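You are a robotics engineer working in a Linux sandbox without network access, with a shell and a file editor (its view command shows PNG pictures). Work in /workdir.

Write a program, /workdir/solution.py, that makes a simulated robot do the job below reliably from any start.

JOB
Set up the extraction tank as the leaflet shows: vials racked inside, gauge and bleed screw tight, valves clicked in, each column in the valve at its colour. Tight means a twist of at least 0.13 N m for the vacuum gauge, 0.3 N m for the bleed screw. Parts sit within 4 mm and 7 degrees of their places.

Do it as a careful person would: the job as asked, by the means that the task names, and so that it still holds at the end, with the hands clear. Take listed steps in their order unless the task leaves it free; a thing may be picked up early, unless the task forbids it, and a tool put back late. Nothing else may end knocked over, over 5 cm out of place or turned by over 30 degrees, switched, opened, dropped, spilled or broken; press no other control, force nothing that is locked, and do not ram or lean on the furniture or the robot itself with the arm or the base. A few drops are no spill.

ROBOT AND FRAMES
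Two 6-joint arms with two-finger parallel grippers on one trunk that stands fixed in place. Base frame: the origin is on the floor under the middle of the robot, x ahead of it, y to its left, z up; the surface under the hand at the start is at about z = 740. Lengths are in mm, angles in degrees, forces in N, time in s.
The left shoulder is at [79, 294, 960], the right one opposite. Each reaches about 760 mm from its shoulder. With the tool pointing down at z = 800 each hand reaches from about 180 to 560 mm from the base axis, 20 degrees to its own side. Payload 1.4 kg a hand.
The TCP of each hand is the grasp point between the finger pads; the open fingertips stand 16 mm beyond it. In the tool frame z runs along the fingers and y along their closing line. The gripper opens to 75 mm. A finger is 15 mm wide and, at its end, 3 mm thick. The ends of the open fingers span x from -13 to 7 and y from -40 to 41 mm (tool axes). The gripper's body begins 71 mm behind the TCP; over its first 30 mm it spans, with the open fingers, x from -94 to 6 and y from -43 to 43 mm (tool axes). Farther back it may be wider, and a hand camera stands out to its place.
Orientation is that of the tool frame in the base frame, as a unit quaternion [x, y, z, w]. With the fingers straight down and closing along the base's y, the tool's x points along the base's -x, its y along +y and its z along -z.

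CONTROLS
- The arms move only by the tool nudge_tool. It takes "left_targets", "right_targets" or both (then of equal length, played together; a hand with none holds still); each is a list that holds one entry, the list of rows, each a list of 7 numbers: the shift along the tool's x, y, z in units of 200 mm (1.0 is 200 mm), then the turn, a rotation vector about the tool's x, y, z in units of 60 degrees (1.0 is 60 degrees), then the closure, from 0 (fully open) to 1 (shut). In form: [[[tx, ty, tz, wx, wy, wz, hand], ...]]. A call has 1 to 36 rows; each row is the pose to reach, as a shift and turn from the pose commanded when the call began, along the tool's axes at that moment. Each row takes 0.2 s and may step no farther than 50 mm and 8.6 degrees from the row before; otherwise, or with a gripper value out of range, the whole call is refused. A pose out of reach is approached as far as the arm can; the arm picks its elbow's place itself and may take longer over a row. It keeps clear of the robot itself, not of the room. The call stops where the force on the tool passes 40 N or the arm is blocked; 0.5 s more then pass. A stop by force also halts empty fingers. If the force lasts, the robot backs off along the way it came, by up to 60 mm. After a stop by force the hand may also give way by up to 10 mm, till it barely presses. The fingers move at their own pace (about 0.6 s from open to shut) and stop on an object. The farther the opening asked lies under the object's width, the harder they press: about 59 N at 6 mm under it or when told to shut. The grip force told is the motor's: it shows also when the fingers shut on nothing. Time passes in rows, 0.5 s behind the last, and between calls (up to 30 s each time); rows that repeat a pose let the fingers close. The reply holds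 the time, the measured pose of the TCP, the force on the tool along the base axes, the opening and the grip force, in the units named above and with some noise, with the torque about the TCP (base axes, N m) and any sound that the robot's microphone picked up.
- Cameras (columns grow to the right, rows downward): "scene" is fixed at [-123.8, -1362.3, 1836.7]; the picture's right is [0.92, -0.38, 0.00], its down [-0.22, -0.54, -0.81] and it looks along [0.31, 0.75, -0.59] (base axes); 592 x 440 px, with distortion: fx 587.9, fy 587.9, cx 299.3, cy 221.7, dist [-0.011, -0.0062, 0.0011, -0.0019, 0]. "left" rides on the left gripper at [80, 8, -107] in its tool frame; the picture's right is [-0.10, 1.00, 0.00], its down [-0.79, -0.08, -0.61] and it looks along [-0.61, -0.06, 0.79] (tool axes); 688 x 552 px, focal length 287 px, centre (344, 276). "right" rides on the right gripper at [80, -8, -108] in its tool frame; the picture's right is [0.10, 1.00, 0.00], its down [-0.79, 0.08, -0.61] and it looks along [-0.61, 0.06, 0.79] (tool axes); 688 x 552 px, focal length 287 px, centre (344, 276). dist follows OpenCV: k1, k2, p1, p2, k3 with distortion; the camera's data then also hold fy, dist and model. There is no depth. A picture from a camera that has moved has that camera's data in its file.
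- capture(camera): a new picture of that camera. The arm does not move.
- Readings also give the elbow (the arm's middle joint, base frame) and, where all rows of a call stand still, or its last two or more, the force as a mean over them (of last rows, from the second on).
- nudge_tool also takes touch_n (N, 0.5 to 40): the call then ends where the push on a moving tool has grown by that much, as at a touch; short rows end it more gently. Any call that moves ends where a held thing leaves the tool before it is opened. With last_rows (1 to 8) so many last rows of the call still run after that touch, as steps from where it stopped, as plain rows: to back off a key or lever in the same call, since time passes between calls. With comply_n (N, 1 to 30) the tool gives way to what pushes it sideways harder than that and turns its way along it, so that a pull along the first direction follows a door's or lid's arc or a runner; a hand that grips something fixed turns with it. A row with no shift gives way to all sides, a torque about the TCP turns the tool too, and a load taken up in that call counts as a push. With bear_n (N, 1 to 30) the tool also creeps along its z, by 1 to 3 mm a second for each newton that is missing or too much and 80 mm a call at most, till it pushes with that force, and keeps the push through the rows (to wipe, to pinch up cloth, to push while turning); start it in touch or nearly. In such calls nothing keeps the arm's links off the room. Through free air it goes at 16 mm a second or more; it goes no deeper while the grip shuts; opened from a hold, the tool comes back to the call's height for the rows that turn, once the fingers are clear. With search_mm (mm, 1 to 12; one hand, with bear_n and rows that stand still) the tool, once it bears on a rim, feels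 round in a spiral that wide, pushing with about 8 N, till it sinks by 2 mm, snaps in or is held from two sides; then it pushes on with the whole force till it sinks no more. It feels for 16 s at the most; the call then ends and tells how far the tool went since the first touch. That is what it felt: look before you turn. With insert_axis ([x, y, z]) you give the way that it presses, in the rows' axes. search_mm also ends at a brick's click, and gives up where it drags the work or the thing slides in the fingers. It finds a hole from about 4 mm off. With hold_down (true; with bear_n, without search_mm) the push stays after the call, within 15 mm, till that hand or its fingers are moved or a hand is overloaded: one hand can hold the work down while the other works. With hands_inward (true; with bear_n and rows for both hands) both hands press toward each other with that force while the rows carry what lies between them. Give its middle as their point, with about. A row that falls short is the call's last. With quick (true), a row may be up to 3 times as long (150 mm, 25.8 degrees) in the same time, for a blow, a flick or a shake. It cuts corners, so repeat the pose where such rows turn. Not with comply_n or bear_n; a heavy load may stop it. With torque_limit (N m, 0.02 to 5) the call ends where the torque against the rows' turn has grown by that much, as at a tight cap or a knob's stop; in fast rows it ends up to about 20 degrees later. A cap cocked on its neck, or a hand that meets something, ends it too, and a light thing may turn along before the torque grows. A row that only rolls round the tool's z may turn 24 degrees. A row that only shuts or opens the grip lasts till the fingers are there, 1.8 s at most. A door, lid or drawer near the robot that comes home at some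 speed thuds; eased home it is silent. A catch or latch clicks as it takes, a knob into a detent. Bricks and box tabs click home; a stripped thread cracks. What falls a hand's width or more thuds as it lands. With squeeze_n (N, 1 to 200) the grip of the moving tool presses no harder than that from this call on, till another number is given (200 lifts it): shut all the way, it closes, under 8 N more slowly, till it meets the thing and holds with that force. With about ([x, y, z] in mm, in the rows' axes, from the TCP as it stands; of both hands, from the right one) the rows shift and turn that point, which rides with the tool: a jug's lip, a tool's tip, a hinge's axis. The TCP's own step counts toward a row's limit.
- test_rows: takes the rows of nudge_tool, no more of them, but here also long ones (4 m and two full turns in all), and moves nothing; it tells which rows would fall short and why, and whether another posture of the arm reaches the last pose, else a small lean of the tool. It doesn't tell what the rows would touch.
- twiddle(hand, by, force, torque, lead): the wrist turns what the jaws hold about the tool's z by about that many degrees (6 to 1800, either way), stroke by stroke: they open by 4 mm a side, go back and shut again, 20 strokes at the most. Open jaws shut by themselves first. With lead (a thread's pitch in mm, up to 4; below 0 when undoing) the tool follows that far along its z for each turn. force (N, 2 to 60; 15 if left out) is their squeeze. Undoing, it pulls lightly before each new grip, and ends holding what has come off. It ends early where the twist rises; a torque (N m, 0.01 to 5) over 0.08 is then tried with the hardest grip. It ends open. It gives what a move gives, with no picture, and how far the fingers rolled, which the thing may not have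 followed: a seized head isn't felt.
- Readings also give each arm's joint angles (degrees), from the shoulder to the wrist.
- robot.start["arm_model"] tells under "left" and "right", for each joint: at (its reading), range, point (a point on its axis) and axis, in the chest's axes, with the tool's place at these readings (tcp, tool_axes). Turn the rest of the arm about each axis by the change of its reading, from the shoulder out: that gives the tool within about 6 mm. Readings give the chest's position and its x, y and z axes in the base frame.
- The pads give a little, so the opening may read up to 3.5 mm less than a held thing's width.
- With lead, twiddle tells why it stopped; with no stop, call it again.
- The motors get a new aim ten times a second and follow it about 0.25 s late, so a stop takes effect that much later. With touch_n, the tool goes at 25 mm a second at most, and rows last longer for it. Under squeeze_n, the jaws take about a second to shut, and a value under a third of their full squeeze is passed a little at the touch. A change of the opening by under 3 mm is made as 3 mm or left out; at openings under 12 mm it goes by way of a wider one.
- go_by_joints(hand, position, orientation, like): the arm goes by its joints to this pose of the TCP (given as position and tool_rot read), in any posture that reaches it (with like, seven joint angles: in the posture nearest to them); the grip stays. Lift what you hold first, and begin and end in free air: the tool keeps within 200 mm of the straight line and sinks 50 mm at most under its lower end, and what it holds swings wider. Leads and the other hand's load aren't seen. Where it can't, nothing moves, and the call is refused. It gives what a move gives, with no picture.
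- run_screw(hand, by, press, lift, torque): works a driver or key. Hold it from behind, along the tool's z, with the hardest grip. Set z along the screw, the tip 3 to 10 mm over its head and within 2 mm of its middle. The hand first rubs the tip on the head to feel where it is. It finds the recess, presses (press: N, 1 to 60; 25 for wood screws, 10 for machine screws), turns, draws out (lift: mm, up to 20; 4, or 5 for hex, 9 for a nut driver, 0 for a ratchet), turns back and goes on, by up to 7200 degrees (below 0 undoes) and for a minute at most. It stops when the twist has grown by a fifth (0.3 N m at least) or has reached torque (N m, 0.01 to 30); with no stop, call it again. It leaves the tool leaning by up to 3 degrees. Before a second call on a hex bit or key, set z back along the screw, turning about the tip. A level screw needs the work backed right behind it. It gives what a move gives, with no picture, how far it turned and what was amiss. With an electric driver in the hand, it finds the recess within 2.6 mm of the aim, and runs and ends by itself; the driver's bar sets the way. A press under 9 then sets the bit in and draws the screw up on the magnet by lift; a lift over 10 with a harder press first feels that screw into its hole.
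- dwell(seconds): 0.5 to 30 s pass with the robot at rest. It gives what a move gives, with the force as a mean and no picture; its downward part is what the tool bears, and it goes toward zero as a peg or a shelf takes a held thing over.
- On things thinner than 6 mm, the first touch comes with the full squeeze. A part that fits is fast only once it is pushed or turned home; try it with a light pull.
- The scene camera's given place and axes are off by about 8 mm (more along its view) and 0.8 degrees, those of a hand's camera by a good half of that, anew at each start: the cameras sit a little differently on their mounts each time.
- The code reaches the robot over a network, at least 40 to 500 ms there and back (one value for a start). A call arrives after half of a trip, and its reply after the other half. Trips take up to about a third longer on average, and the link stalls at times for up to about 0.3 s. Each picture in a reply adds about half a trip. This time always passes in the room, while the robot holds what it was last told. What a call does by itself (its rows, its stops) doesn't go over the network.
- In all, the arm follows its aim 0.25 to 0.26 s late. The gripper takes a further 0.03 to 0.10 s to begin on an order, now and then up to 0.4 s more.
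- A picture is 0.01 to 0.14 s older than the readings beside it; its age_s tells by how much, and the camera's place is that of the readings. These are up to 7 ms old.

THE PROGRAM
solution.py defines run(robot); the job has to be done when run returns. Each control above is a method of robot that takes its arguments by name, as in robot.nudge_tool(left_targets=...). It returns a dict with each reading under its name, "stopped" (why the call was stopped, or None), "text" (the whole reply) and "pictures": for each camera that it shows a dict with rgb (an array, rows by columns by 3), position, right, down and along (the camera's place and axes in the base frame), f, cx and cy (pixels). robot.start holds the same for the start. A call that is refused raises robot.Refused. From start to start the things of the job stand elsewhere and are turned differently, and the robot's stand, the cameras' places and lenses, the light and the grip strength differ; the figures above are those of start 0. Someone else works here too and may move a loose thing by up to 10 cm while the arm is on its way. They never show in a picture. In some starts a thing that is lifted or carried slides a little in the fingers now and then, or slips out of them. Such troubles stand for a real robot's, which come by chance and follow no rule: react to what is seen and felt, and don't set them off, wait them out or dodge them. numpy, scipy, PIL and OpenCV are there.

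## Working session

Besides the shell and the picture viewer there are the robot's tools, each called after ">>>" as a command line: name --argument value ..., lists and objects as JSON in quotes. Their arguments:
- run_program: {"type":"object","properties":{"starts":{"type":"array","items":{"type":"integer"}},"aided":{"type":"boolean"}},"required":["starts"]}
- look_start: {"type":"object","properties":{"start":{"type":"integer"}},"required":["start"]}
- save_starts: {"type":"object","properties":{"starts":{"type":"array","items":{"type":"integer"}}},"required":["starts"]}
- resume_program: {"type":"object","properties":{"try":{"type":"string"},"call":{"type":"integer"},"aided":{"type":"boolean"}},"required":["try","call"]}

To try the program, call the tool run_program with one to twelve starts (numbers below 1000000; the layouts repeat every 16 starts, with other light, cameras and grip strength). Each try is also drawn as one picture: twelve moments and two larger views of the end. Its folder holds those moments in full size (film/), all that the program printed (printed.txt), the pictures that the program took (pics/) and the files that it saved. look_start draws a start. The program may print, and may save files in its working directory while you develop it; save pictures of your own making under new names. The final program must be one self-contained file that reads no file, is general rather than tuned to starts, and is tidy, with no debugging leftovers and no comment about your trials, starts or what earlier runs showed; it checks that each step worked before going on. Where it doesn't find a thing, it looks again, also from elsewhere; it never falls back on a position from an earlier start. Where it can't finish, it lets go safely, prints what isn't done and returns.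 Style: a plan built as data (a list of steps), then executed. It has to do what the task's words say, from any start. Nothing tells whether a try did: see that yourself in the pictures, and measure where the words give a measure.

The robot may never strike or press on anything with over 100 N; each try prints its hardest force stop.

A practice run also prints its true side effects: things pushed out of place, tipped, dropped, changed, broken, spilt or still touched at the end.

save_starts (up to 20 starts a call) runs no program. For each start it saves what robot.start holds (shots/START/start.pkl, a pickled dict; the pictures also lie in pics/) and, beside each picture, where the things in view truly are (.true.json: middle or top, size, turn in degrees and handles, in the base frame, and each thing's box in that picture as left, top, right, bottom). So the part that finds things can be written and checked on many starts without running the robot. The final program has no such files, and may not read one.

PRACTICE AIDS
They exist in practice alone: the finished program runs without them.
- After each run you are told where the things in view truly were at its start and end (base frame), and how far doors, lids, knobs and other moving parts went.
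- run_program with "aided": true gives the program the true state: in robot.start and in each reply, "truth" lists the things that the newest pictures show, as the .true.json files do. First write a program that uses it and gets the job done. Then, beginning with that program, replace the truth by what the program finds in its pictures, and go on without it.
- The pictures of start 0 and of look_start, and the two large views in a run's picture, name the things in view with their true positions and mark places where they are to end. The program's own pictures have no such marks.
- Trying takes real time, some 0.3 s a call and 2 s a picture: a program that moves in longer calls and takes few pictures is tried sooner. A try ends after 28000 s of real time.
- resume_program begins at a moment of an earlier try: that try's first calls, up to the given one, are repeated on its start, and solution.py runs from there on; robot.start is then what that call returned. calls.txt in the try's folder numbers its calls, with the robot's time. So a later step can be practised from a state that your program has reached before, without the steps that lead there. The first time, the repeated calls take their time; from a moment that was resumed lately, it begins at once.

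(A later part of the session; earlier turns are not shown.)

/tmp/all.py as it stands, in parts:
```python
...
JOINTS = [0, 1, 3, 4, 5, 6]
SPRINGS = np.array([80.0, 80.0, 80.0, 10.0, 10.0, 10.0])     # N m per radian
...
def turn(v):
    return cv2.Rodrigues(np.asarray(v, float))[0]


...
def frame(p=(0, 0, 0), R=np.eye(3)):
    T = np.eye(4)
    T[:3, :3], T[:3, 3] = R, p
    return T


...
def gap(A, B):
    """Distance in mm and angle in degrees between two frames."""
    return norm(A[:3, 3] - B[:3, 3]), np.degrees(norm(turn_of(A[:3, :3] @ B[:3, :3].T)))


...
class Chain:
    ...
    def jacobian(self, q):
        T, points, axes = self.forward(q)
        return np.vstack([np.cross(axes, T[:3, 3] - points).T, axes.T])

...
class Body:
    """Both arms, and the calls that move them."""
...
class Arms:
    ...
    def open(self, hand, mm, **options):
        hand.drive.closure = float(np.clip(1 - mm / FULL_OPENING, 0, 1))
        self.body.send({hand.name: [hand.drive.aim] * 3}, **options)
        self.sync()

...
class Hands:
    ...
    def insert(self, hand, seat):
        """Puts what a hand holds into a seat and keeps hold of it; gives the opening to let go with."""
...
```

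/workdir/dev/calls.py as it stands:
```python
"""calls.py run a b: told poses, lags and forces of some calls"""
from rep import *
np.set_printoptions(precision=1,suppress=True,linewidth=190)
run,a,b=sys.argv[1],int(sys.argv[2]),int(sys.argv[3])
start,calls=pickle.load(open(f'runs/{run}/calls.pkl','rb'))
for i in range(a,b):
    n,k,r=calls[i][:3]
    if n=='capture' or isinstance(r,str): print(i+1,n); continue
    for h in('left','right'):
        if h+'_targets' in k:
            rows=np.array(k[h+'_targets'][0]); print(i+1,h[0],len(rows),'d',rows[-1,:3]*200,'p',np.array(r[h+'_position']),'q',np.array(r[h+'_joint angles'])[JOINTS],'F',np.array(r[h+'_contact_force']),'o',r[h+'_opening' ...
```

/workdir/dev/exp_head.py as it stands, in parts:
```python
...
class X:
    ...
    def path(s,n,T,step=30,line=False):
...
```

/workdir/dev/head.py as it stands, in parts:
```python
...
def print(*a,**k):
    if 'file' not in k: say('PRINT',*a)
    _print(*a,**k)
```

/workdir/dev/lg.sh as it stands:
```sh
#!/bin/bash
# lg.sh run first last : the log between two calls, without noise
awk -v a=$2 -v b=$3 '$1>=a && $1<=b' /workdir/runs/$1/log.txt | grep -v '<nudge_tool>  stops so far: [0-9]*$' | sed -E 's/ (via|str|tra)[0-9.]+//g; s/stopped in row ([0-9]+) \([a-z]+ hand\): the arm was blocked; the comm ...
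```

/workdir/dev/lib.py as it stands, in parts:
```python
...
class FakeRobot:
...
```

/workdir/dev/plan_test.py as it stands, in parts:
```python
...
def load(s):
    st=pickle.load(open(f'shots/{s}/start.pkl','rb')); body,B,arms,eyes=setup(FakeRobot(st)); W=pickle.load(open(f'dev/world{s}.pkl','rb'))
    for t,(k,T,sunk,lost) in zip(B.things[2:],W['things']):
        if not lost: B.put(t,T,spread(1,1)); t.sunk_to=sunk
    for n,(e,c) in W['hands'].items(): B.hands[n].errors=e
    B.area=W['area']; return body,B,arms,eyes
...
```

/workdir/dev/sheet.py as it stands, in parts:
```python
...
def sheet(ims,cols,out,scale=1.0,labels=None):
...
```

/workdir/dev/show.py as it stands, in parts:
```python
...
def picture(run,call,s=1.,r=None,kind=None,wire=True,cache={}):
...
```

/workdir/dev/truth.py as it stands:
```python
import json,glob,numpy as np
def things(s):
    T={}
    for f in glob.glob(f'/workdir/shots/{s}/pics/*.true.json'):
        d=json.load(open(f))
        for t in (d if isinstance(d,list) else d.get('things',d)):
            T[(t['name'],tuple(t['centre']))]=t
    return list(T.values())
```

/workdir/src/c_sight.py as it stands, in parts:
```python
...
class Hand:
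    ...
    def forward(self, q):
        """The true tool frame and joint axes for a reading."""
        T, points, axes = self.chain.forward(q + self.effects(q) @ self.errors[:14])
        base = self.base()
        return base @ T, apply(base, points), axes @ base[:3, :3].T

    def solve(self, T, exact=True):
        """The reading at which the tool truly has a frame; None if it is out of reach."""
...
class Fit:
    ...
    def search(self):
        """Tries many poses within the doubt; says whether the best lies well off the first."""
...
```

```bash
cd /workdir && cat > /tmp/t.py <<'E'
import re,glob,sys
kind=sys.argv[1]
for d in sorted(glob.glob('runs/%s_*'%sys.argv[2]),key=lambda d:int(d.split('start')[1])):
    on=False; cur=''
    for l in open(d+'/log.txt'):
        if 'STEP' in l: on=kind in l
        if not on: continue
        w=l.split()
        if ' plan ' in l:
            if cur: print(cur)
            m=re.search(r'plan (\w+) \[(.*?)\] axis \[(.*?)\] (\w)\w+ (a-?\d+) w(\d+) \[(.*?)\]',l); p=[float(v) for v in m[2].split()]
            cur='%s:%s %s(%d,%d,%d) %s%s h%.0f%s'%(d.split('start')[1],w[0],m[1][:3],*p,m[4],m[5],float(m[7].split()[2]),' STOP' if 'STOP' in l else '')
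        elif 'carry' in l: cur+=' '+re.search(r'y-?\d+',l)[0]
        elif ' lower ' in l: cur+=' L%.0f'%float(re.findall(r'\[(.*?)\]',l)[1].split()[2])
        elif ' push ' in l and w[3]!='0': cur+=' %s:%.0f'%(w[3],float(re.findall(r'\[(.*?)\]',l)[0].split()[2]))
        elif 'heard' in l: cur+=' '+re.search(r'heard: ([\w, ]+)',l)[1].strip().upper()
        elif 'brought' in l: cur+=' OK%.1f'%float(re.findall(r'\[(.*?)\]',l)[0].split()[2])
        elif 'PRINT Try' in l: cur+=' !'+l.split('since the')[-1].strip()[:28]
        elif 'relocate' in l: cur+=' rel-'+w[3][:3]
        elif 'FAILED' in l and 'PRINT' not in l: cur+=' FAILED'
        if 'was blocked' in l and 'blocked' in l: cur+='B'
    if cur: print(cur)
E
cp /tmp/t.py dev/brief.py; python dev/brief.py valve 010 | cut -c1-190 | awk -F: '$1==1||$1==4||$1==6||$1==7||$1==11||$1==12||$1==14||$1==15'
```

```text
Traceback (most recent call last):
  File "/workdir/dev/brief.py", line 17, in <module>
    elif 'brought' in l: cur+=' OK%.1f'%float(re.findall(r'\[(.*?)\]',l)[0].split()[2])
                                              ~~~~~~~~~~~~~~~~~~~~~~~~~~^^^
IndexError: list index out of range
```

```bash
cd /workdir && sed -i "s/elif 'brought' in l:/elif ' brought ' in l and '[' in l:/" dev/brief.py; python dev/brief.py valve 010 | cut -c1-170 | awk -F: '$1==1||$1==4||$1==6||$1==7||$1==11||$1==12||$1==14||$1==15'
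```

```text
Traceback (most recent call last):
  File "/workdir/dev/brief.py", line 13, in <module>
    elif 'carry' in l: cur+=' '+re.search(r'y-?\d+',l)[0]
                                ~~~~~~~~~~~~~~~~~~~~~~^^^
TypeError: 'NoneType' object is not subscriptable
```

```bash
cd /workdir && sed -i "s/        if not on: continue/        if not on or not re.match(r' *[0-9]+ +[0-9]+ ',l) or 'PRINT' in l and 'Try' not in l: continue/" dev/brief.py; python dev/brief.py valve 010 | cut -c1-170 | awk -F: '$1==1||$1==4||$1==6||$1==7||$1==11||$1==12||$1==14||$1==15'
```

```text
1:647 val(366,35,760) ra0 h26 y-45 L7 10:5 SNAP 18:0 OK2.4
1:673 val(595,-24,760) ra55 h26 y15 L6 10:3 SNAPB 18:0 OK-0.3
1:693 val(341,-4,745) la90 h28 y-16 L8 10:2 18:1
1:715 val(411,-248,867) ra0 h26 !left arm was stopped on its 
1:717 val(411,-248,867) ra15 h26 y-0 L7 10:5 18:4 26:-2 SNAP 34:-0
1:739 val(412,-250,860) ra15 h30 rel-lid !lid is nowhere to be seen. FAILED
4:467 val(357,-31,760) ra0 h26 y-45 L9 10:6 18:4 SNAP 26:-2 OK2.4
4:486 val(453,-32,760) ra0 h26 y15 L7 10:6 SNAP 18:2 OK2.5
4:509 val(211,-26,745) ra-105 h22 STOP y-270 L-1
4:523 val(291,-127,745) ra55 h30B y15 L8 10:3B 18:6 L7 10:5B 18:7 L6 10:2B 18:4 L12 10:9B 18:15 L6 10:2B 18:5 L5 10:2B 18:4 L11 10:9B 18:14 !valve doesn't go into the li 
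4:620 val(285,-125,746) ra65 h29 y12 L6 10:2B 18:7 L6 10:2B 18:5 L12 10:10 rel-lid L5 10:2B 18:4 L6 10:2B 18:4 L12 10:9B 18:14 rel-lid L6 10:2B 18:4 !valve doesn't go int
4:720 val(309,-32,760) ra0 h26 y0 L10 10:10 L6 10:5 SNAP 18:-0 OK1.9
4:752 val(387,-64,745) la90 h16 STOP rel-val !fingers have missed the valv FAILED
6:316 val(406,70,760) ra0 h26 y-30 L7 10:6 18:2 SNAP 26:-4 OK2.2
6:340 val(290,24,746) la82 h28 y-15 L9 10:3 SNAPB 18:2 OK1.4
6:361 val(400,18,745) la-45 h27 y-165 L11 10:5 18:1 SNAPB 26:3
6:382 val(402,-139,865) ra0 h26 rel-lid !lid is nowhere to be seen. FAILED
7:700 val(371,195,761) la15 h26 y-90 L4 10:3 18:1 26:-4B 34:3 L7 10:3 18:-0 SNAP 26:-8 OK1.4
7:737 val(515,123,760) la15 h30 y-45 L6 10:4 18:0 SNAP 26:-8 OK1.4
7:757 val(317,162,746) la-45 h27 !left arm was stopped on its 
7:758 val(317,162,746) la65 h29 THUD, THUD !left arm was stopped on its  rel-val
7:776 val(318,-146,745) ra75 h29 y30 L10B 10:17 L7B 10:6 L6B 10:10 L8 10:5B 18:8 L8 10:2B 18:4 !right hand can't reach that  FAILED y90 L-2
7:851 val(322,-99,746) ra65 h29 y30 L7B 10:6 rel-lid L8 10:4B 18:5 L10 10:8B 18:14 L6B 10:6 L7 10:4B 18:5 L14B 10:21 L5 10:0B 18:1
7:934 val(421,-94,866) ra15 h26 rel-lid y29 L6 10:5 18:4 26:-2 34:-3 SNAP OK-0.1
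7:963 val(376,659,746) la-45 h27 rel-val FAILED
11:522 val(466,72,760) la15 h30 y-75 L9 10:6 18:1 SNAP 26:-6 OK1.4
11:545 val(343,42,745) ra65 h29 y31 L10 10:3 SNAPB 18:0 OK0.0
11:572 val(395,101,745) la82 h28 y-15 L9 10:4B 18:5 L13 10:10 L8 10:3B 18:6 L10 10:6B 18:16 L8 10:3B 18:6 L8 10:3B 18:4 L9 10:6 18:2 !valve doesn't go into the li y-134 L
12:327 val(405,70,760) ra15 h30 y-60 L6 10:2 SNAP 18:-3 OK1.4
12:354 val(310,43,745) la90 h16 STOP y-45 L-0
12:376 val(289,-58,746) la82 h28 y-15 L9 10:3B 18:7 L7 10:4B 18:7 L8 10:4 18:-2 OK3.0
12:412 val(313,214,745) la55 h30 !fingers don't get round the 
12:433 val(313,213,745) la82 h28 rel-val
12:441 val(330,230,745) la65 h29 !left arm was stopped on its 
12:442 val(330,230,745) la-45 h27 y-165 L9 10:7 18:4B 26:10 L9 10:6 18:3B 26:10 L15 10:10 L6 10:2B 18:7 L7 10:4 SNAP 18:-4 OK2.4
12:500 val(374,39,745) la105 h26 STOP y-89 L1
12:518 val(289,-59,748) la90 h28 y-13 L8 10:1 18:1
12:536 val(402,-170,866) ra0 h26 !left arm was stopped on its 
12:538 val(402,-170,866) ra15 h26 y15 L6 10:4 18:1 SNAP 26:-6 OK-0.4
12:562 val(532,73,745) la75 h29 y-14 L9 10:2 SNAPB 18:0 OK0.3
14:568 val(606,26,759) ra55 h26 y30 L5 10:2 SNAPB 18:0 OK-0.2
14:590 val(313,155,745) la82 h28 y-14 L9 10:3 18:-1 OK2.6
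14:612 val(341,38,746) la90 h28B !left arm was stopped on its 
14:613 val(341,38,746) la82 h28 y-15 L8 10:1 SNAPB 18:1 OK0.1
14:635 val(387,49,745) ra82 h28 !re is no clear way for the r y0 L-1
14:661 val(373,12,745) la82 h28 y-16 L10 10:4B 18:6 L7 10:4 18:1
14:695 val(402,-225,867) ra0 h26 !left arm was stopped on its 
14:697 val(402,-225,867) ra15 h26 rel-lid y15 L6 10:5 18:3 SNAP 26:-4 OK1.2
14:729 val(512,-12,745) ra-45 h27 y-89 L7 10:4 18:0 26:-3 SNAP 34:-10 OK0.5
15:501 val(468,119,759) la15 h30 y-45 L8 10:7 18:6 26:1B 34:8 L8 10:7 18:6 26:3 34:-3B L5 10:2 SNAP 18:-3 OK0.8
15:543 val(516,119,759) la15 h30 y-45 L8 10:6 18:2 26:-2 SNAP 34:-12 OK0.7
15:570 val(388,152,745) la90 h16 STOP y-135 L-2
15:591 val(327,49,746) ra82 h28 y0 L8 10:5 SNAP 18:-4 OK0.4
15:618 val(475,88,746) la90 h28 y-15 L9 10:3B 18:4 !valve has slipped out. rel-val FAILED FAILED
```

```bash
cd /workdir && export OPENBLAS_NUM_THREADS=1 && python dev/calls.py 010_start1 705 719 | cut -c1-150; cat > /tmp/t.py <<'E'
import pickle
start,calls=pickle.load(open('/workdir/runs/010_start1/calls.pkl','rb'))
for i in (709,716): print([l for l in calls[i][2]['text'].split('\n') if 'reach' in l])
start,calls=pickle.load(open('/workdir/runs/010_start7/calls.pkl','rb'))
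for i in range(756,762): print(i+1,calls[i][0],[l[:400] for l in calls[i][2]['text'].split('\n') if 'reach' in l or 'heard' in l])
E
python /tmp/t.py; python dev/calls.py 010_start7 756 762 | cut -c1-150
```

```text
706 l 4 d [11.6  3.  -1.8] p [ 393.5 -244.3  908. ] q [ 71.   60.3  78.6 -51.1 146.9   2.4] F [-0.9  2.4  0.2] o 13.0 
707 l 5 d [-2.9 -1.2 -0.1] p [ 393.3 -245.5  916.2] q [ 71.1  59.7  78.7 -51.9 146.9   2.3] F [0.1 1.1 0.3] o 13.0 
708 l 6 d [20.5  1.6 -0.8] p [ 393.7 -244.6  904.5] q [ 71.2  62.1  78.  -55.2 147.9   2. ] F [-5.   6.6  4.4] o 13.0 
709 l 5 d [ 74.5  32.7 -16.4] p [ 391.7 -244.5  898.6] q [ 71.4  62.5  78.2 -54.8 148.    2.2] F [ 1.5 -1.7  9. ] o 13.0 
710 l 4 d [ 72.9  20.7 -12.1] p [ 391.7 -244.7  897.7] q [ 71.4  62.6  78.2 -55.  148.1   2.2] F [ 0.2  1.3 10.2] o 13.0 
711 l 1 d [-0.5  0.9  1.2] p [ 391.8 -244.6  897.7] q [ 71.4  62.6  78.2 -54.9 148.1   2.2] F [ 0.  -0.5 10.1] o 13.0 
712 l 2 d [-0.1  0.   0. ] p [ 392.1 -244.5  897.7] q [ 71.3  62.6  78.2 -55.  148.1   2.2] F [-1.5  1.4  9.9] o 13.0 
713 l 3 d [0. 0. 0.] p [ 389.7 -241.3  878.3] q [ 71.5  64.   78.  -53.  148.6   1.3] F [-1.3  0.6  7.5] o 27.0 
714 l 5 d [-24.3   3.5   0.7] p [ 391.2 -241.5  881.3] q [ 71.3  62.4  76.8 -45.2 148.    1.5] F [-1.3  0.5  5.7] o 27.0 
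715 capture
716 l 36 d [-156.7  584.9  -34.4] p [ 500.   307.4 1110.9] q [ 13.9  13.3  74.8  48.9 130.8  -7. ] F [-0.4  0.1 -0.7] o 27.0 
717 l 15 d [199.5 131.6 -91. ] p [ 290.7  408.4 1138. ] q [ -8.   -6.8  77.3  87.3 118.8   7.3] F [ 1.7 -0.2  0.9] o 27.0 
718 l 8 d [ 70.5  -8.1 132.7] p [262.3 450.8 999.9] q [-35.3  -5.7 104.6  69.1  90.5  -6.5] F [ 0.5 -0.5  1. ] o 27.0 
719 r 12 d [  8.7 230.2  78.8] p [ 413.6 -246.1  922.6] q [ 6.7 18.2 95.7 54.4 88.4 10.5] F [-1.2 -0.6 -0.3] o 27.0 
["left hand out of reach, approached as far as the arm can: row 1 (row 1: the arm would meet the robot's body; short by 29.0 mm and 5.0 degrees)"]
['left hand out of reach, approached as far as the arm can: row 8 (row 8: joint 4 at its end (1 is at the shoulder); short by 6.0 mm and 1.0 degrees)']
757 capture []
758 nudge_tool ["left hand out of reach, approached as far as the arm can: row 25 (row 25: the arm would meet the robot's body; short by 14.0 mm and 4.0 degrees)"]
759 nudge_tool []
760 nudge_tool []
761 capture []
762 nudge_tool []
757 capture
758 l 27 d [219.1  42.3  54.6] p [305.6 124.8 812.6] q [ 49.7  16.4 130.3  28.  130.   79.9] F [ 1.3 -1.1 -0.4] o 22.3 
759 l 36 d [ 7.  34.4 15.4] p [293.8 153.1 803.5] q [ 55.9  18.8 137.9  22.2 115.7 -79.2] F [ 0.  -0.2  1.6] o 22.3 
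760 l 3 d [-4.5  2.4  4. ] p [294.5 150.2 798.6] q [ 55.9  19.6 138.2  21.7 115.1 -86.1] F [ 0.1 -0.6  1.1] o 22.3 
761 capture
762 l 2 d [-6.1 -1.3 22.4] p [296.7 152.6 775.7] q [ 54.1  23.7 138.9  16.6 112.9 -88.1] F [-0.4 -0.8  1.9] o 22.3 
```

```bash
cd /workdir && export OPENBLAS_NUM_THREADS=1 && cat > /tmp/t.py <<'E'
import sys; sys.path.insert(0,'/workdir/dev')
from rep import *
import glob,re
np.set_printoptions(precision=0,suppress=True,linewidth=190)
rows=[]
for d in sorted(glob.glob('runs/010_*')):
    start,calls=pickle.load(open(d+'/calls.pkl','rb')); body=Body(FakeRobot(start))
    for l in open(d+'/log.txt'):
        w=l.split()
        if len(w)>3 and w[2]=='push' and int(w[3])>=8:
            n,k,r=calls[int(w[0])-1]; h='left' if 'left_targets' in k else 'right'; dr=body.drives[h]
            q=np.radians(np.array(r[h+'_joint angles'])[JOINTS]); F=int(w[3]); J=dr.chain.jacobian(q)
            lag=J.T@np.array([0,0,-F*1e-3,0,0,0])/SPRINGS; T0,T1=dr.chain.forward(q)[0],dr.chain.forward(q+lag)[0]
            rows.append((bool(r['stopped']),gap(T0,T1),np.degrees(lag),F,r[h+'_contact_force'][2],d[-2:],w[0],len(k[h+'_targets'][0]),(re.search(r'row \d+',r['stopped'] or '') or [''])[0]))
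for s in (False,True):
    R=sorted([r for r in rows if r[0]==s],key=lambda r:r[1][0]); print(s,len(R))
    for r in (R[-12:] if not s else R[:14]): print('  %.0fmm %.0fdeg'%r[1],*r[2:])
E
python /tmp/t.py
```

```text
False 292
  144mm 29deg [ 0.  7.  4. 18. -1. -0.] 18 12.6 t0 764 4 
  145mm 29deg [ 0.  7.  4. 18. -1.  0.] 18 15.0 14 607 4 
  145mm 29deg [ 0.  7.  4. 18. -1. -0.] 18 14.8 t0 752 4 
  146mm 29deg [ 0.  7.  4. 18. -1. -0.] 18 14.4 t0 776 4 
  147mm 30deg [ 0.  7.  4. 19. -0. -1.] 18 14.3 11 650 4 
  148mm 29deg [ 0.  7.  4. 18.  0. -0.] 18 9.6 12 531 4 
  148mm 37deg [ 0.  7.  4. 26. -3.  0.] 26 25.4 10 529 4 
  153mm 37deg [ 0.  7.  4. 26. -3.  0.] 26 22.1 10 542 4 
  157mm 29deg [ 0.  9.  6. 13.  2.  0.] 26 24.7 t0 588 4 
  158mm 29deg [ 0.  8.  5. 17. -1. -0.] 18 10.3 14 690 4 
  162mm 30deg [ 0.  8.  5. 17.  1. -0.] 18 10.2 t1 710 4 
  193mm 48deg [ 0.  9.  5. 34. -4.  0.] 34 28.8 10 530 4 
True 92
  41mm 2deg [ 0.  5.  3. -5.  1. -0.] 18 -2.5 t4 504 4 row 4
  82mm 16deg [ 0.  3.  3. 10.  0. -0.] 10 -0.3 t7 900 5 row 5
  85mm 16deg [ 0.  3.  2. 11.  0. -0.] 10 0.1 t7 864 5 row 5
  86mm 16deg [ 0.  3.  3. 11.  0. -0.] 10 -1.2 t7 919 5 row 5
  90mm 18deg [ 0.  3.  2. 13. -0. -0.] 10 0.6 t7 801 5 row 5
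  90mm 18deg [ 0.  3.  2. 13. -0. -0.] 10 -1.7 t7 811 5 row 5
  92mm 18deg [ 0.  3.  2. 13. -0. -0.] 10 -0.2 t7 795 5 row 5
  94mm 17deg [ 0.  8.  6.  3.  2. -1.] 34 0.6 t1 734 4 row 2
  119mm 18deg [ 0. 11.  6.  1.  0. -0.] 34 2.8 15 518 4 row 4
  121mm 25deg [ 0.  4.  4. 17. -4. -0.] 18 0.3 13 577 4 row 4
  123mm 21deg [  0.   7.   4.   3. -16.   0.] 18 1.8 12 488 4 row 4
  129mm 24deg [ 0.  5.  4. 15.  1.  0.] 14 -0.2 15 676 4 row 4
  129mm 25deg [ 0.  4.  4. 17.  1. -0.] 18 4.0 t1 688 4 row 4
  131mm 24deg [ 0. 11.  7.  6.  3.  0.] 34 1.9 t7 720 4 row 4
```

```bash
cd /workdir && export OPENBLAS_NUM_THREADS=1 && cat > /tmp/t.py <<'E'
import sys; sys.path.insert(0,'/workdir/dev')
from rep import *
import glob,re
np.set_printoptions(precision=0,suppress=True,linewidth=190)
out=[]
def told(r,h): return frame(r[h+'_position'],Rotation.from_quat(r[h+'_tool_rot']).as_matrix())
def rowT(r): return frame(np.array(r[:3])*200,turn(np.radians(np.array(r[3:6])*60)))
for d in sorted(glob.glob('runs/010_*')):
    start,calls=pickle.load(open(d+'/calls.pkl','rb')); body=Body(FakeRobot(start))
    C={h:told(start,h) for h in('left','right')}; M=dict(C); ok={h:True for h in C}
    for i,(n,k,r) in enumerate(calls):
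        if n=='capture' or isinstance(r,str): continue
        for h in C:
            if h+'_targets' not in k: continue
            rows=k[h+'_targets'][0]; ch=body.drives[h].chain; q=np.radians(np.array(r[h+'_joint angles'])[JOINTS])
            if r['stopped']:
                j=int(re.search(r'row (\d+)',r['stopped'])[1])-1; T=C[h]@rowT(rows[j]); a=ch.solve(T)
                if ok[h] and 'blocked' in r['stopped'] and a is not None: out.append((True,gap(T,M[h]),np.degrees(a-q),d[-2:],i+1,j+1,len(rows)))
                C[h]=told(r,h); ok[h]=True
            else:
                C[h]=C[h]@rowT(rows[-1]); a=ch.solve(C[h])
                if 'reach' in r['text']: ok[h]=False
                if ok[h] and a is not None: out.append((False,gap(C[h],told(r,h)),np.degrees(a-q),d[-2:],i+1,r[h+'_contact_force'][2]))
            M[h]=told(r,h)
for s in (False,True):
    R=sorted([r for r in out if r[0]==s],key=lambda r:r[1][0]); print(s,len(R))
    for r in (R[-9:] if not s else R[:9]): print('  %.0fmm %.0fdeg'%r[1],*r[2:])
R=sorted([r for r in out if not r[0]],key=lambda r:r[1][1])
for r in R[-3:]: print('  %.0fmm %.0fdeg'%r[1],*r[2:])
E
python /tmp/t.py
```

```text
False 6868
  115mm 20deg [ -1.   6.   3.   3. -17.   0.] 10 566 16.9
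  116mm 20deg [ -1.   6.   4.   3. -15.   1.] t6 376 19.9
  120mm 21deg [-0.  7.  4. 10.  0. -0.] t0 609 18.1
  124mm 26deg [ -1.   6.   3. -15.  26.  -1.] 14 753 31.8
  126mm 30deg [-1.  6.  3. 21. -2. -0.] 10 542 22.1
  132mm 27deg [-1.  5.  6. 16.  7. -1.] 14 782 21.1
  142mm 35deg [-0.  6.  3. 26. -2.  0.] 10 529 25.4
  143mm 24deg [  0.   8.   4.  -3. -23.   0.] 10 471 25.2
  156mm 29deg [-0.  9.  7. 13.  2. -0.] t0 588 24.7
True 87
  18mm 0deg [ 1.  1. -0. -1. -0.  1.] t4 530 3 3
  71mm 13deg [ 0.  3.  2.  7. -0.  1.] t7 900 5 5
  80mm 14deg [-0.  2.  3. 10. -1.  1.] t7 864 5 5
  84mm 15deg [-0.  3.  3. 11. -1.  0.] t7 919 5 5
  86mm 16deg [ 0.  2.  2. 12. -0.  0.] t7 801 5 5
  86mm 12deg [-0.  8.  6. -0.  0. -0.] 15 531 1 6
  86mm 17deg [-0.  3.  2. 13.  0. -0.] t7 811 5 5
  94mm 18deg [-1.  2.  3. 15. -1. -1.] t7 795 5 5
  117mm 25deg [-0.  5.  5. 14.  2.  3.] 10 602 4 4
  156mm 29deg [-0.  9.  7. 13.  2. -0.] t0 588 24.7
  126mm 30deg [-1.  6.  3. 21. -2. -0.] 10 542 22.1
  142mm 35deg [-0.  6.  3. 26. -2.  0.] 10 529 25.4
```

```bash
cd /workdir && export OPENBLAS_NUM_THREADS=1 && python dev/calls.py 010_start7 790 803 | cut -c1-145; python dev/calls.py 010_start4 526 532 | cut -c1-145;  grep -n "blocked" runs/010_start7/calls.txt | head -3; sed -n 793,797p runs/010_start7/calls.txt | cut -c1-200
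```

```text
791 r 4 d [-0.3  0.9  0.6] p [418.1 -72.4 872.6] q [ 33.7  17.1 150.7 -60.6  94.2   3.5] F [-2.2 -0.8  0.8] o 12.9 
792 r 4 d [-0.7  7.2  0.2] p [417.2 -67.  874.5] q [ 34.3  17.3 150.5 -61.3  94.    3.9] F [-0.6 -0.5  0.8] o 12.9 
793 r 4 d [ 0.8 -7.  -0.5] p [417.5 -69.7 874.6] q [ 34.   16.8 150.6 -60.4  94.    3.4] F [-1.  -1.   1.1] o 12.9 
794 r 5 d [15.7 -0.1  4.7] p [422.3 -67.2 869. ] q [ 33.9  21.5 150.9 -68.1  94.    3.3] F [-1.7 -0.7  3.2] o 12.9 
795 r 5 d [ 74.7  -4.8 -24.8] p [424.2 -65.4 874.9] q [ 34.   21.8 151.  -70.3  94.1   3.2] F [ 0.5  0.3 -0.2] o 12.9 stopped in row 5 (right han
796 r 1 d [-0.2  0.5 -0.1] p [422.1 -66.  869.7] q [ 34.1  21.8 151.  -69.1  94.1   3.2] F [ 0.2 -0.4  0.5] o 12.9 
797 r 2 d [-13.3   0.5  -2.3] p [418.  -68.1 874. ] q [ 34.2  18.  150.8 -62.7  94.1   3.2] F [ 0.3 -0.3 -1.8] o 12.9 
798 capture
799 r 4 d [14.3  0.4 -4.9] p [415.5 -69.1 870.8] q [ 34.7  18.1 151.3 -62.8  95.3   3.7] F [-0.3  0.6 -1. ] o 12.9 
800 r 4 d [13.4 -0.5  3.2] p [416.1 -70.1 866.7] q [ 34.7  20.9 152.2 -68.2  95.7   3.7] F [-5.8 -4.5  6.4] o 12.9 
801 r 5 d [ 76.3  -9.3 -31. ] p [416.3 -71.6 864.4] q [ 34.6  22.1 152.7 -70.5  95.9   3.8] F [-0.6 -1.2  0.6] o 12.9 stopped in row 5 (right han
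802 r 1 d [-0.2 -0.1 -0. ] p [416.2 -71.6 864.3] q [ 34.6  22.1 152.7 -70.4  95.8   3.8] F [-0.9 -0.9  0.9] o 12.9 
803 r 2 d [-23.1   1.1  -3.1] p [413.2 -72.3 870.9] q [ 34.6  17.3 151.9 -62.3  95.5   3.9] F [ 3.7  2.7 -7.7] o 12.9 
527 r 2 d [-10.7   8.7  14.2] p [ 306.1 -147.5  780.1] q [  3.6  28.5 143.7   4.9  51.8  99.9] F [-0.7  1.1  1.3] o 27.0 
528 r 2 d [ 12.8  -1.  -16. ] p [ 306.9 -147.6  795.3] q [  3.5  24.7 143.4   9.1  51.8  99.9] F [-0.8  0.4 -2.5] o 27.0 
529 r 2 d [-13.  -10.3  19.3] p [ 301.8 -146.   777.5] q [  3.9  28.9 144.7   3.3  51.5 100.1] F [ 0.8 -0.1  0.9] o 27.0 
530 r 3 d [-12.4   7.9  16. ] p [ 301.9 -144.9  762.2] q [  4.2  33.  144.5  -0.8  51.7 100.5] F [-0.2  0.5 -0.2] o 27.0 stopped in row 3 (right 
531 r 2 d [ 10.9   4.  -18. ] p [ 304.8 -145.6  780.3] q [  4.   28.2 144.4   3.8  51.8 100.4] F [ 0.9 -0.4 -2.4] o 27.0 
532 r 3 d [-18.6  -1.9  22.4] p [ 305.9 -145.5  760.1] q [  4.   33.7 144.5  -2.7  51.8 100.6] F [-1.6 -0.4  2.5] o 27.0 
793 1363.8 s nudge_tool
794 1365.4 s nudge_tool
795 1367.5 s nudge_tool
796 1368.3 s nudge_tool
797 1369.3 s nudge_tool
```

```bash
cd /workdir && cat > /tmp/t.py <<'E'
import re,sys
for s in sys.argv[2:]:
    on=False; cur=''
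    for l in open('runs/%s_start%s/log.txt'%(sys.argv[1],s)):
        w=l.split()
        if 'STEP' in l:
            on='screw_on' in l or 'probe_twist' in l
            if cur: print(cur); cur=''
            if on: cur='%s:%s %s'%(s,w[0],w[4])
        if not on or len(w)<3: continue
        if w[2]=='swing': cur+=(' %s'%w[4].replace('0.','.') if float(w[3][:-1])<0 else ' |')
        elif w[2]=='PROBE': cur+=' Q'+' '.join(w[4:])
        elif w[2]=='straddle': cur+=' S'+w[6]+w[7]
        elif w[2]=='brought': cur+=' at%.1f'%float(re.findall(r'\[(.*?)\]',l)[0].split()[2])
        elif 'heard' in l: cur+=' '+re.search(r'heard: ([\w, ]+)',l)[1].strip().upper()
        elif 'PRINT Try' in l: cur+=' !'+l.split('since the')[-1].strip()[:28]
        elif w[2]=='relocate': cur+=' rel-'+w[3][:3]
E
cp /tmp/t.py dev/twist.py; python dev/twist.py 010 0 1 4 5 6 7 10 11 12 13 14 15
```

```text
0:261 'gauge', Sy-30p15) at3.8 Sy30p15) | .13 .20 .10 .10 .07 .03 | -.03 -.02 .08 .11 .09 .23 | .03 .02 .10 .11 .21 .01 | -.06 .05 .10 .18 .17 .16
0:326 'gauge', Sy30p15) | Q3 .00 .31 .26 .12 .10 .14 | Q5 .18 .21 .03 .07 .09 .14 | Q7 .10 .18 .31 .10 .13 .21 | Q10 .42 .29 .22 .10 .28 .25 | Q14 .29 .44 .35 .18 .37 .30 | Q20 .73 .73 .69 .60 .60 .55 | Q28 .73 .91 .84 .67 .87 .65 | Q40 .83 1.11 .88 .65 .71 .37 | Q59 1.16 1.39 .89 1.25 1.45 .94 Q[-112.3 0.4 26.1]
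0:415 'screw', Sy-15p15) at7.5 Sy15p15) | .23 .23 .31 .35 .26 .45
0:454 'screw', Sy15p15) | Q3 -.01 .04 .07 .07 .13 .06 | Q5 .12 .21 .15 .14 .22 .12 | Q7 -.05 .13 .05 .09 .06 .09 | Q10 .24 .16 .27 .26 .15 .20 | Q14 .36 .31 .30 .32 .35 .42 | Q20 .27 .30 .35 .33 .42 .40 | Q28 .19 .18 .25 .22 .34 .34 | Q40 .23 .37 .41 .34 .40 .37 | Q59 .38 .32 .42 .29 .42 .45 Q[111.2 0.3 33. ]
1:374 'gauge', Sy-30p15) at4.5 Sy30p15) | .09 .14 .06 .14 .23 .13
1:409 'gauge', Sy30p15) | Q3 .10 .14 -.06 .01 .14 .17 | Q5 .38 .31 .20 .20 .17 .11 | Q7 -.07 -.06 .00 .02 .04 .07 | Q10 -.06 .05 .12 .23 .16 .18 | Q14 .20 .18 .12 -.08 .03 .04 | Q20 .15 .16 .20 .23 .13 .08 | Q28 .32 .36 .29 .30 .14 .17 | Q40 .27 .12 .14 .23 .20 .07 | Q59 .25 .12 .15 .24 .21 .12 Q[-112.5 0.3 26.6]
1:498 'screw', Sy-15p15) at5.8 Sy-15p15) | .20 .19 .32 .34 .24 .42
1:558 'screw', Sy-15p15) | Q3 -.20 -.12 -.12 -.07 -.02 .02 | Q5 .07 .01 .07 .12 .09 .08 | Q7 .14 .05 -.01 .23 .18 .15 | Q10 .19 .23 .13 .33 .30 .26 | Q14 .34 .26 .45 .34 .28 .37 | Q20 .12 .07 .16 .03 .22 .21 | Q28 .08 .16 .29 .21 .17 .20 | Q40 -.07 .08 .22 .16 .21 .19 | Q59 .16 .20 .18 .20 .21 .30 Q[112.2 1.1 34.2]
4:254 'gauge', Sy-30p15) at3.8 Sy30p15) | .18 .15 .07 -.03 .03 -.08 | .03 .12 .14 .07 .26 .01 | -.16 -.05 .05 .14 .24 .26
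4:308 'gauge', Sy30p15) | Q3 .13 .12 .05 .07 .10 .09 | Q5 -.03 -.15 .03 .20 .17 .08 | Q7 .33 .18 .01 -.01 .09 .03 | Q10 .33 .01 .02 .17 .06 .11 | Q14 .21 .32 .23 .06 .11 .31 | Q20 .33 .44 .44 .50 .43 .31 Q[-112.6 0.5 26.6]
4:370 'screw', Sy-30p15) at9.1 Sy0p15) | .38 .46 .37 .22 .36 .26
4:405 'screw', Sy0p15) | Q3 .22 .38 .17 .31 .27 .22 | Q5 .11 .19 .09 .17 .18 .09 | Q7 .27 .12 .22 .19 .25 .17 | Q10 .20 .18 .19 .13 .17 .19 | Q14 .28 .12 .19 .30 .20 .28 | Q20 .15 .29 .30 .39 .38 .36 Q[111.7 1.2 34.8]
5:272 'gauge', Sy-15p15) at3.8 Sy30p15) | .06 .31 .10 .06 -.11 -.04 | .04 .05 .13 .05 -.11 -.02 | -.01 .19 .12 .11 .01 .03 | .31 .22 .18 .10 .02 .02 | .02 .14 .17 .23 .16 .01 | .12 .34 .24 .29 .15 .29
5:349 'screw', Sy-15p30) at9.2 Sy0p15) | .26 .38 .30 .25 .20 .29 | .14 .22 .38 .44 .46 .37
6:239 'gauge', Sy-15p15) at3.9 Sy45p15) | -.02 .01 .10 .18 .20 -.04 | .11 .08 .12 .21 .31 .17
6:282 'screw', Sy-15p15) at8.3 Sy15p15) | .37 .41 .35 .39 .31 .40
7:575 'gauge', Sy-15p30) at4.1 Sy-30p15) | -.12 .04 .11 .16 .17 .19
7:610 'screw', Sy0p30) rel-scr Sy15p15) at9.6 Sy15p15) | .38 .26 .30 .31 .14 .41 | -.05 -.13 5.45 .07 -.07 .04 | .19 .16 .27 .24 .52 .37
10:328 'gauge', Sy-15p15) at5.9 Sy-45p15) | .34 .20 .05 .12 .13 -.08 | .05 -.05 .04 .12 .06 .01 | .25 .25 .15 .06 -.12 -.04 | -.11 .12 .12 .26 .35 .48
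10:389 'screw', Sy-15p15) at9.4 Sy15p15) | .27 .14 .33 .38 .39 .39
11:274 'gauge', Sy-15p15) at4.3 Sy30p15) | .14 .25 .14 .12 -.07 .29 | .27 .21 .06 -.06 -.10 -.03 | -.15 .11 .11 .01 -.01 .04 | -.05 .12 .12 .04 -.03 -.10 | -.10 .08 .15 .13 -.04 .20 | -.15 .22 .26 .16 .33 -.09 | .33 .31 .25 .08 -.07 -.28 | .24 .46 .27 -.05 -.18 .12 | .23 .48 .30 .00 .23 .34
11:382 'screw', Sy-15p15) THUD, THUD, THUD, THUD rel-scr !screw is nowhere to be seen. rel-scr
12:258 'gauge', Sy-15p15) at4.2 Sy30p15) | -.28 -.00 .13 .18 .31 .14
12:294 'screw', Sy-15p15) at9.3 Sy0p15) | .29 .26 .30 .37 .30 .31
13:226 'gauge', Sy-15p15) at4.1
13:257 'screw', Sy-15p15) Sy0p15) !screw doesn't go into the li Sy-30p30) at9.3 Sy0p15) | .19 .36 .33 .29 .24 .17 | .32 .29 .26 .27 .45 .48
14:405 'gauge', Sy-15p15) at4.0 Sy30p15) | -.25 -.00 .11 .22 .23 .40
14:438 'screw', Sy-15p15) THUD, THUD THUD, THUD, THUD, THUD rel-scr !screw is nowhere to be seen. rel-scr
15:360 'gauge', Sy0p15) !right arm was stopped on its rel-gau
15:427 'screw', Sy-15p15) at5.3 Sy-30p15) | .48 .53 .31 .22 .31 -.13 | .54 .46 .28 .25 .05 .08 | .52 .54 .28 .17 .09 -.15 | .60 .21 .28 .30 .20 .16 | .25 .12 .28 .41 .38 .40
```

```bash
cd /workdir && export OPENBLAS_NUM_THREADS=1; dev/lg.sh 010_start11 382 396 | head -16; dev/lg.sh 010_start14 438 462 | head -22; dev/lg.sh 010_start15 360 375 | head -14; dev/lg.sh 010_start12 294 312 | head -16
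```

```text
382 STEP ('screw_on', 'screw', 111.6, 0.45)
382 plan screw [559.5 -397.1 752.1] axis [-0. 0. 1.] right a15 w26 [0. 0. 20.5] cost 0.1 0.4s
384 look r 
390 straddle (556 -396 766 y-15 p15) err [2.4 -0.4 1.7] open 40
391 grasp 24.7/26.0 50N
393 look r scr0.91 shift [-1.6 0.1 0.8] 1.5deg
395 look r scr0.91 val0.58 shift [-0.4 0. 0.4] 0.3deg
395 carry (415 -240 906 y15 p13) open 24.7 [-1.5 -1.4 21.8] lean 0.3
438 STEP ('screw_on', 'screw', 111.6, 0.45)
438 plan screw [499.2 -453.3 752.1] axis [-0. 0. 1.] right a15 w26 [0. 0. 20.5] cost 0.1 0.4s
440 look r 
442 straddle (496 -452 766 y-15 p15) err [0.9 -0.8 0.2] open 40
443 grasp 24.7/26.0 58N
445 look r scr0.91 shift [-1.4 0. 1.3] 1.2deg
447 look r scr0.87 shift [-0.6 0.1 1. ] 0.2deg
447 carry (399 -304 904 y-0 p13) open 24.7 [-0.4 -1.4 20.4] lean 0.5
451 lower [0.1 0.3 16.5] -> [-0.8 0. 6.3] F [-0.3 0.2 8.9]
452 push 3 [-1.1 0.1 6.1] F [0.3 0.4 6.2] lean 0.6
453 push 0 [-0.8 -0. 6.4] F [-0.2 -0.1 3.6] lean 0.7
453 peck True [0.1 -0.8 6.4] lean 0.7
455 <nudge_tool> heard: thud, thud
456 <nudge_tool> heard: thud, thud, thud, thud
457 look r scr0.02
457 relocate screw
360 look r 
360 brought lid [1.4 -0.2 0.3] lean 0.2
360 STEP ('screw_on', 'gauge', -111.6, 0.25)
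360 plan gauge [357.4 -354.1 756.4] axis [0. -0. 1.] right a15 w40 [0. 0. 25.] cost 0.1 0.4s
362 look r 
364 straddle (354 -354 771 y0 p15) err [0. 0.4 -0.9] open 54
365 grasp 38.9/40.0 57N
367 look r gau0.12 shift [0. 0. 0.] 0.0deg
368 <nudge_tool> stopped in row 1 (right hand): the held thing left the tool; the commanded pose is now the measured one stopped in row 1 (right hand)
368 PRINT Trying again, since the right arm was stopped on its way.
370 relocate gauge
294 STEP ('screw_on', 'screw', 111.6, 0.45)
294 plan screw [463.6 -399.7 752.3] axis [-0. 0. 1.] right a15 w26 [0. 0. 20.5] cost 0.1 0.4s
296 look r 
298 straddle (460 -398 766 y-15 p15) err [-0.4 0. -0.8] open 40
299 grasp 24.8/26.0 57N
301 look r scr0.91 shift [-1. 0.1 1.7] 1.2deg
303 look r scr0.80 val0.45 shift [0.1 0. -0.8] 1.4deg
303 carry (398 -252 906 y15 p14) open 24.5 [1.6 -1.3 23.8] lean 0.8
306 lower [0.9 0.3 16.1] -> [1.4 0.7 7.1] F [0.2 -1.2 6.8]
307 push 3 [1.4 0.8 7.1] F [-0.3 -1.7 5.8] lean 0.6
308 push 0 [1.7 0.8 7.5] F [-3. -0.4 1. ] lean 0.6
308 peck True [-0.7 1.6 7.5] lean 0.6
312 look r 
312 brought screw [-0.1 1.5 9.3] lean 4.8
```

```bash
cd /workdir && export OPENBLAS_NUM_THREADS=1; dev/lg.sh 010_start15 427 450 | grep -v swing | head -14; cat > /tmp/t.py <<'E'
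import sys; sys.path.insert(0,'/workdir/dev')
from show import *
import re
ims=[]
def after(run,step,what='brought'):
    on=False
    for l in open(f'runs/{run}/log.txt'):
        if 'STEP' in l: on=step in l
        if on and what in l: return int(l.split()[0])
for s,k in((12,'screw'),(4,'screw'),(15,'screw'),(1,'screw'),(0,'screw'),(12,'gauge')):
    run=f'010_start{s}'; c=after(run,"'%s'"%k); ims.append(picture(run,c,3.2,52,k,False))
for s,k in((12,'screw'),(15,'screw')):
    run=f'010_start{s}'; c=after(run,"'%s'"%k,'carry'); ims.append(picture(run,c,2.2,76,k,False)[:332,:332])
ims=[i[:332,:332] for i in ims]
sheet(ims,4,'v/a.png')
E
python /tmp/t.py
```

```text
427 FAILED the gauge is nowhere to be seen
427 PRINT FAILED ('screw_on', 'gauge', -111.6, 0.25) the gauge is nowhere to be seen
427 STEP ('screw_on', 'screw', 111.6, 0.45)
427 plan screw [464.4 -400.3 752.3] axis [0. 0. 1.] right a15 w26 [0. 0. 20.5] cost 0.1 0.4s
430 look r 
432 straddle (461 -399 766 y-15 p15) err [-0.3 0.3 0.3] open 40
433 grasp 24.8/26.0 58N
435 look r scr0.73 shift [-0.9 0.2 0.5] 1.0deg
437 look r scr0.94 shift [-0.2 -0. 0.7] 0.3deg
437 carry (428 34 914 y45 p16) open 24.8 [6. -3. 31.6] lean 1.8
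443 lower [0.6 -0.1 18.2] -> [0.1 -0.9 6.5] F [3.3 2.4 4.4]
444 push 3 [-0.1 -1. 6.2] F [1.4 1. 4.4] lean 0.7
445 push 0 [0.1 -0.9 6.5] F [-2.3 -1.9 -0.9] lean 0.8
445 peck True [-0.9 -0.1 6.5] lean 0.8
```

View /workdir/v/a.png

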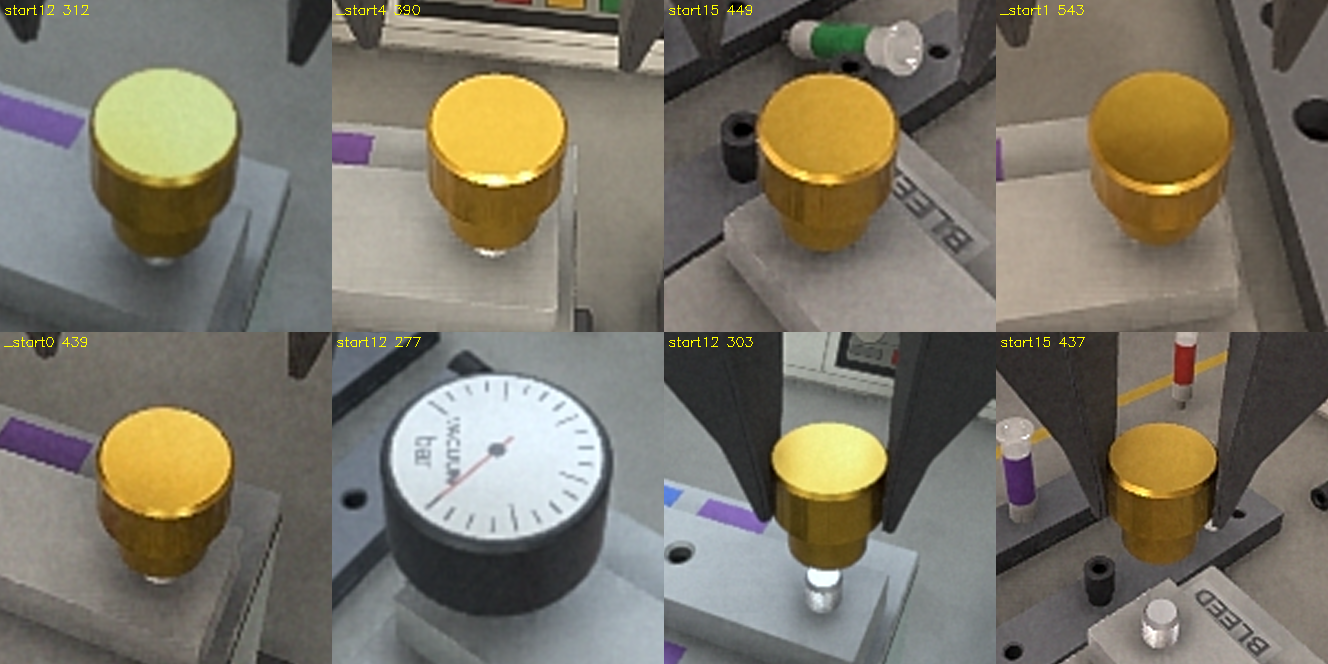

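```bash
cd /workdir && python dev/brief.py column 010 | cut -c1-150 | awk -F: '$1==4||$1==7||$1==12||$1==14||$1==15'; echo; python dev/brief.py vial 010 | cut -c1-170 | grep -E '!|STOP|L[0-9]+ L[0-9-]+ L|rel'; python dev/brief.py vial 010 | wc -l; echo;  python dev/brief.py _rack 010 | cut -c1-170| grep -E '!|STOP|L[0-9]+ L[0-9-]+ L|rel'; python dev/brief.py _lid 010 | cut -c1-170|grep -E '!|STOP|L[0-9]+ L|rel'; python dev/brief.py draw 010 | cut -c1-170|grep -E '!|rel'
```

```text
4:776 red(437,127,774) ra30 h60 y14 L8 4:1 8:-2 OK-0.5
4:796 yel(233,106,775) ra-15 h32 y-75 L3 4:3 8:2 OK2.5
4:814 gre(531,114,774) ra55 h32 y45 L-4 4:-12 8:-14 L-1 4:-11 8:-12 L-2 4:-11 8:-13 L-1 4:-11 8:-12 L-3 4:-12 8:-13 L-3 4:-12 8:-13 L-1 4:-11 8:-13 !g
7:982 red(515,196,780) la15 h60 y-30 L7 4:6 8:5 L4 4:4 8:3 OK-1.3
7:1015 yel(339,255,774) ra55 h32 y30 L6 4:-0 8:-1 THUD rel-yel FAILED
7:1055 gre(620,293,774) la55 h32 !fingers don't get round the 
7:1069 gre(620,293,774) la30 h60 y-44 L1 4:-10 8:-14 L2 4:-12 8:-14 L-1 4:-13 8:-15 L1 4:-13 8:-15 L-1 4:-14 8:-15 L-3 4:-14 8:-15 L2 4:-13 8:-15 !gre
7:1169 gre(420,198,779) ra55 h32 !fingers don't get round the 
7:1188 gre(420,200,779) ra55 h36 y29 L-3 4:-12 8:-13 L-2 4:-11 8:-12 L-2 4:-13 8:-22 L-3 4:-16 8:-22 L-4 4:-11 8:-13 L-4 4:-12 8:-13 L-2 4:-12 8:-13 !
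7:1316 gre(370,198,780) ra65 h49 y31 L-2 4:-20 8:-23 L-5 4:-12 8:-13 L-2 4:-12 8:-13 L-2 4:-19 8:-21 L-2 4:-12 8:-14 L-3 4:-12 8:-14 L-3 4:-20 8:-22 !
7:1421 gre(419,198,779) la65 h49 y-30 L-1 4:-12 8:-14 L-2 4:-13 8:-15 L-5 4:-23 8:-25 L-0 4:-12 8:-15 L-4 4:-13 8:-15 L-2 4:-13 8:-15 L-3 4:-13 8:-15 
12:592 red(478,129,778) ra55 h32 y60 L8 4:8 8:6 L7 4:-1 8:-3 OK-0.3
12:631 yel(391,211,775) ra55 h32 y45 L8 4:8 8:3 L5 4:4 8:2 L5 4:4 8:3 L5 4:4 8:4 L14 4:14 L14 4:13 !right hand can't reach that  FAILED
14:758 red(520,115,775) ra55 h32 y60 L8 4:8 8:7 14:5 22:-4 L9 4:8 L7 4:7 8:-2 14:-4B 22:2 OK1.4
14:807 yel(365,171,775) ra55 h32 rel-yel
14:815 yel(403,149,746) la90 h34 y-13 L11 4:3 8:1 SNAP 14:-7 OK0.2
14:844 gre(598,143,774) ra55 h60 y60 L8 4:-0 8:-2 14:-4 22:-12 OK1.2
14:873 blu(472,161,774) ra55 h32 y44 L8 4:8 8:-1 14:-4 22:-10 OK-1.4
14:899 pur(460,91,781) ra55 h32 y44 L9 4:2 8:-0 14:-3 22:-10 OK-0.7
15:652 pur(469,193,779) la55 h32 y-45 L10 4:10 L8 4:-1 8:-2B 14:6 L9 4:-1 8:-2B 14:5 L10 4:9 L9 4:-1 8:-3B 14:5 L9 4:8 8:7B 14:15 L9 4:8 8:7B 14:15 !p

7:296 via(645,-265,777) ra45 h59 y90 L35 L6 5:5 L36 L5 5:5 L37 L6 5:5 L36 L6 5:5 L38 L5 5:5 L38 L5 5:5 L36 L5 5:4 !vial doesn't go into the rac y1 L8 L0
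7:399 via(643,-265,777) ra30 h64 rel-via !fingers don't get round the 
7:446 via(420,-131,792) ra15 h64 y15 L43 5:42 L44 5:44 L43 5:43 L43 5:42 L43 5:42 L52 5:52 L45 5:44 !vial doesn't go into the rac rel-tra y-0 L10 L-2
64

1:110 rac(306,-265,773) ra0 h48 y-90 L78 5:78 L78 5:79 L78 5:78 L78 5:78 L77 5:78 L78 5:78 L77 5:77 !rack doesn't go into the tan y-89 L0
5:83 rac(322,-191,773) ra0 h48 rel-tan y-90 L70 L1 OK0.6
14:101 rac(306,-182,773) ra0 h48 !rack has slipped out. rel-rac
14:118 rac(305,-184,774) ra0 h48 y-89 L77 5:75 L76 5:76 L78 5:77 L77 5:76 L76 5:76 L74 L61 5:64 L77 5:76 rel-tan !re is no room for the hand a y-270 L1
14:204 rac(307,-184,774) ra12 h48 !rack has slipped out. rel-rac
```

```bash
cd /workdir && export OPENBLAS_NUM_THREADS=1; dev/lg.sh 010_start1 110 135 | head -14;  dev/lg.sh 010_start14 101 118 | head -12; dev/lg.sh 010_start14 204 215 | head; python dev/show.py 010_start1 119,129,150 0.72
```

```text
110 look r 
110 drawn [612.9 -214.2 741.4] -> [482.8 -227.7 741.4] goal [482. -228.9 741.3] yaw 90.6
110 STEP ('set_rack',)
110 plan rack [306.4 -265. 773.9] axis [0. -0. 1.] right a0 w28 [0. 0. 48.] cost 6.2 0.4s
114 look r 
118 straddle (306 -264 794 y-89 p0) err [-0.4 0.6 -0.7] open 42
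119 grasp 27.7/28.0 59N
121 look r rac0.76 shift [-1.8 1. -0.3] 1.2deg
123 look r rac0.95 shift [0.1 0.3 -1.1] 0.8deg
123 carry (484 -225 904 y-90 p-0) open 27.7 [2.4 7.8 95.9] lean 1.2
129 lower [1. -1.2 83.5] -> [1.6 0.7 78.5] F [3.7 -1. 8. ]
130 push 5 [1.4 0.6 78.5] F [0.6 -0.4 6.1] lean 0.5
131 push 0 [1.2 1.2 78.6] F [-0.1 0.8 1.2] lean 0.6
131 peck False [-1. 1.2 78.6] lean 0.6
101 look r 
101 drawn [648.2 -167.8 741. ] -> [482.1 -177.7 741.2] goal [479. -177.1 741.2] yaw -89.9
101 STEP ('set_rack',)
101 plan rack [306.2 -182. 773.7] axis [0. 0. 1.] right a0 w28 [0. 0. 48.] cost 5.9 0.3s
104 look r tan0.11 rac0.58
108 straddle (306 -182 793 y90 p-0) err [0.2 -1.9 0.8] open 42
109 grasp 27.6/28.0 57N
110 <nudge_tool> stopped in row 5 (right hand): the held thing left the tool; the commanded pose is now the measured one stopped in row 5 (right hand)
110 PRINT Trying again, since the rack has slipped out.
112 relocate rack
118 RELOCATED rack [308.1 -180.4 804.3] -> [305. -184.6 774.5] axis [0. 0. 1.]
118 plan rack [305. -184.6 774.5] axis [0. 0. 1.] right a0 w28 [0. 0. 48.] cost 5.5 0.3s
204 look r 
204 plan rack [307.4 -184.4 774.7] axis [-0. 0. 1.] right a12 w28 [0. 0. 48.] cost 8.5 0.3s
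206 look r 
208 straddle (307 -186 794 y-270 p12) err [-0.1 0.4 1.2] open 42
209 grasp 27.6/28.0 57N
210 <nudge_tool> stopped in row 5 (right hand): the held thing left the tool; the commanded pose is now the measured one stopped in row 5 (right hand)
210 PRINT Trying again, since the rack has slipped out.
212 relocate rack
```

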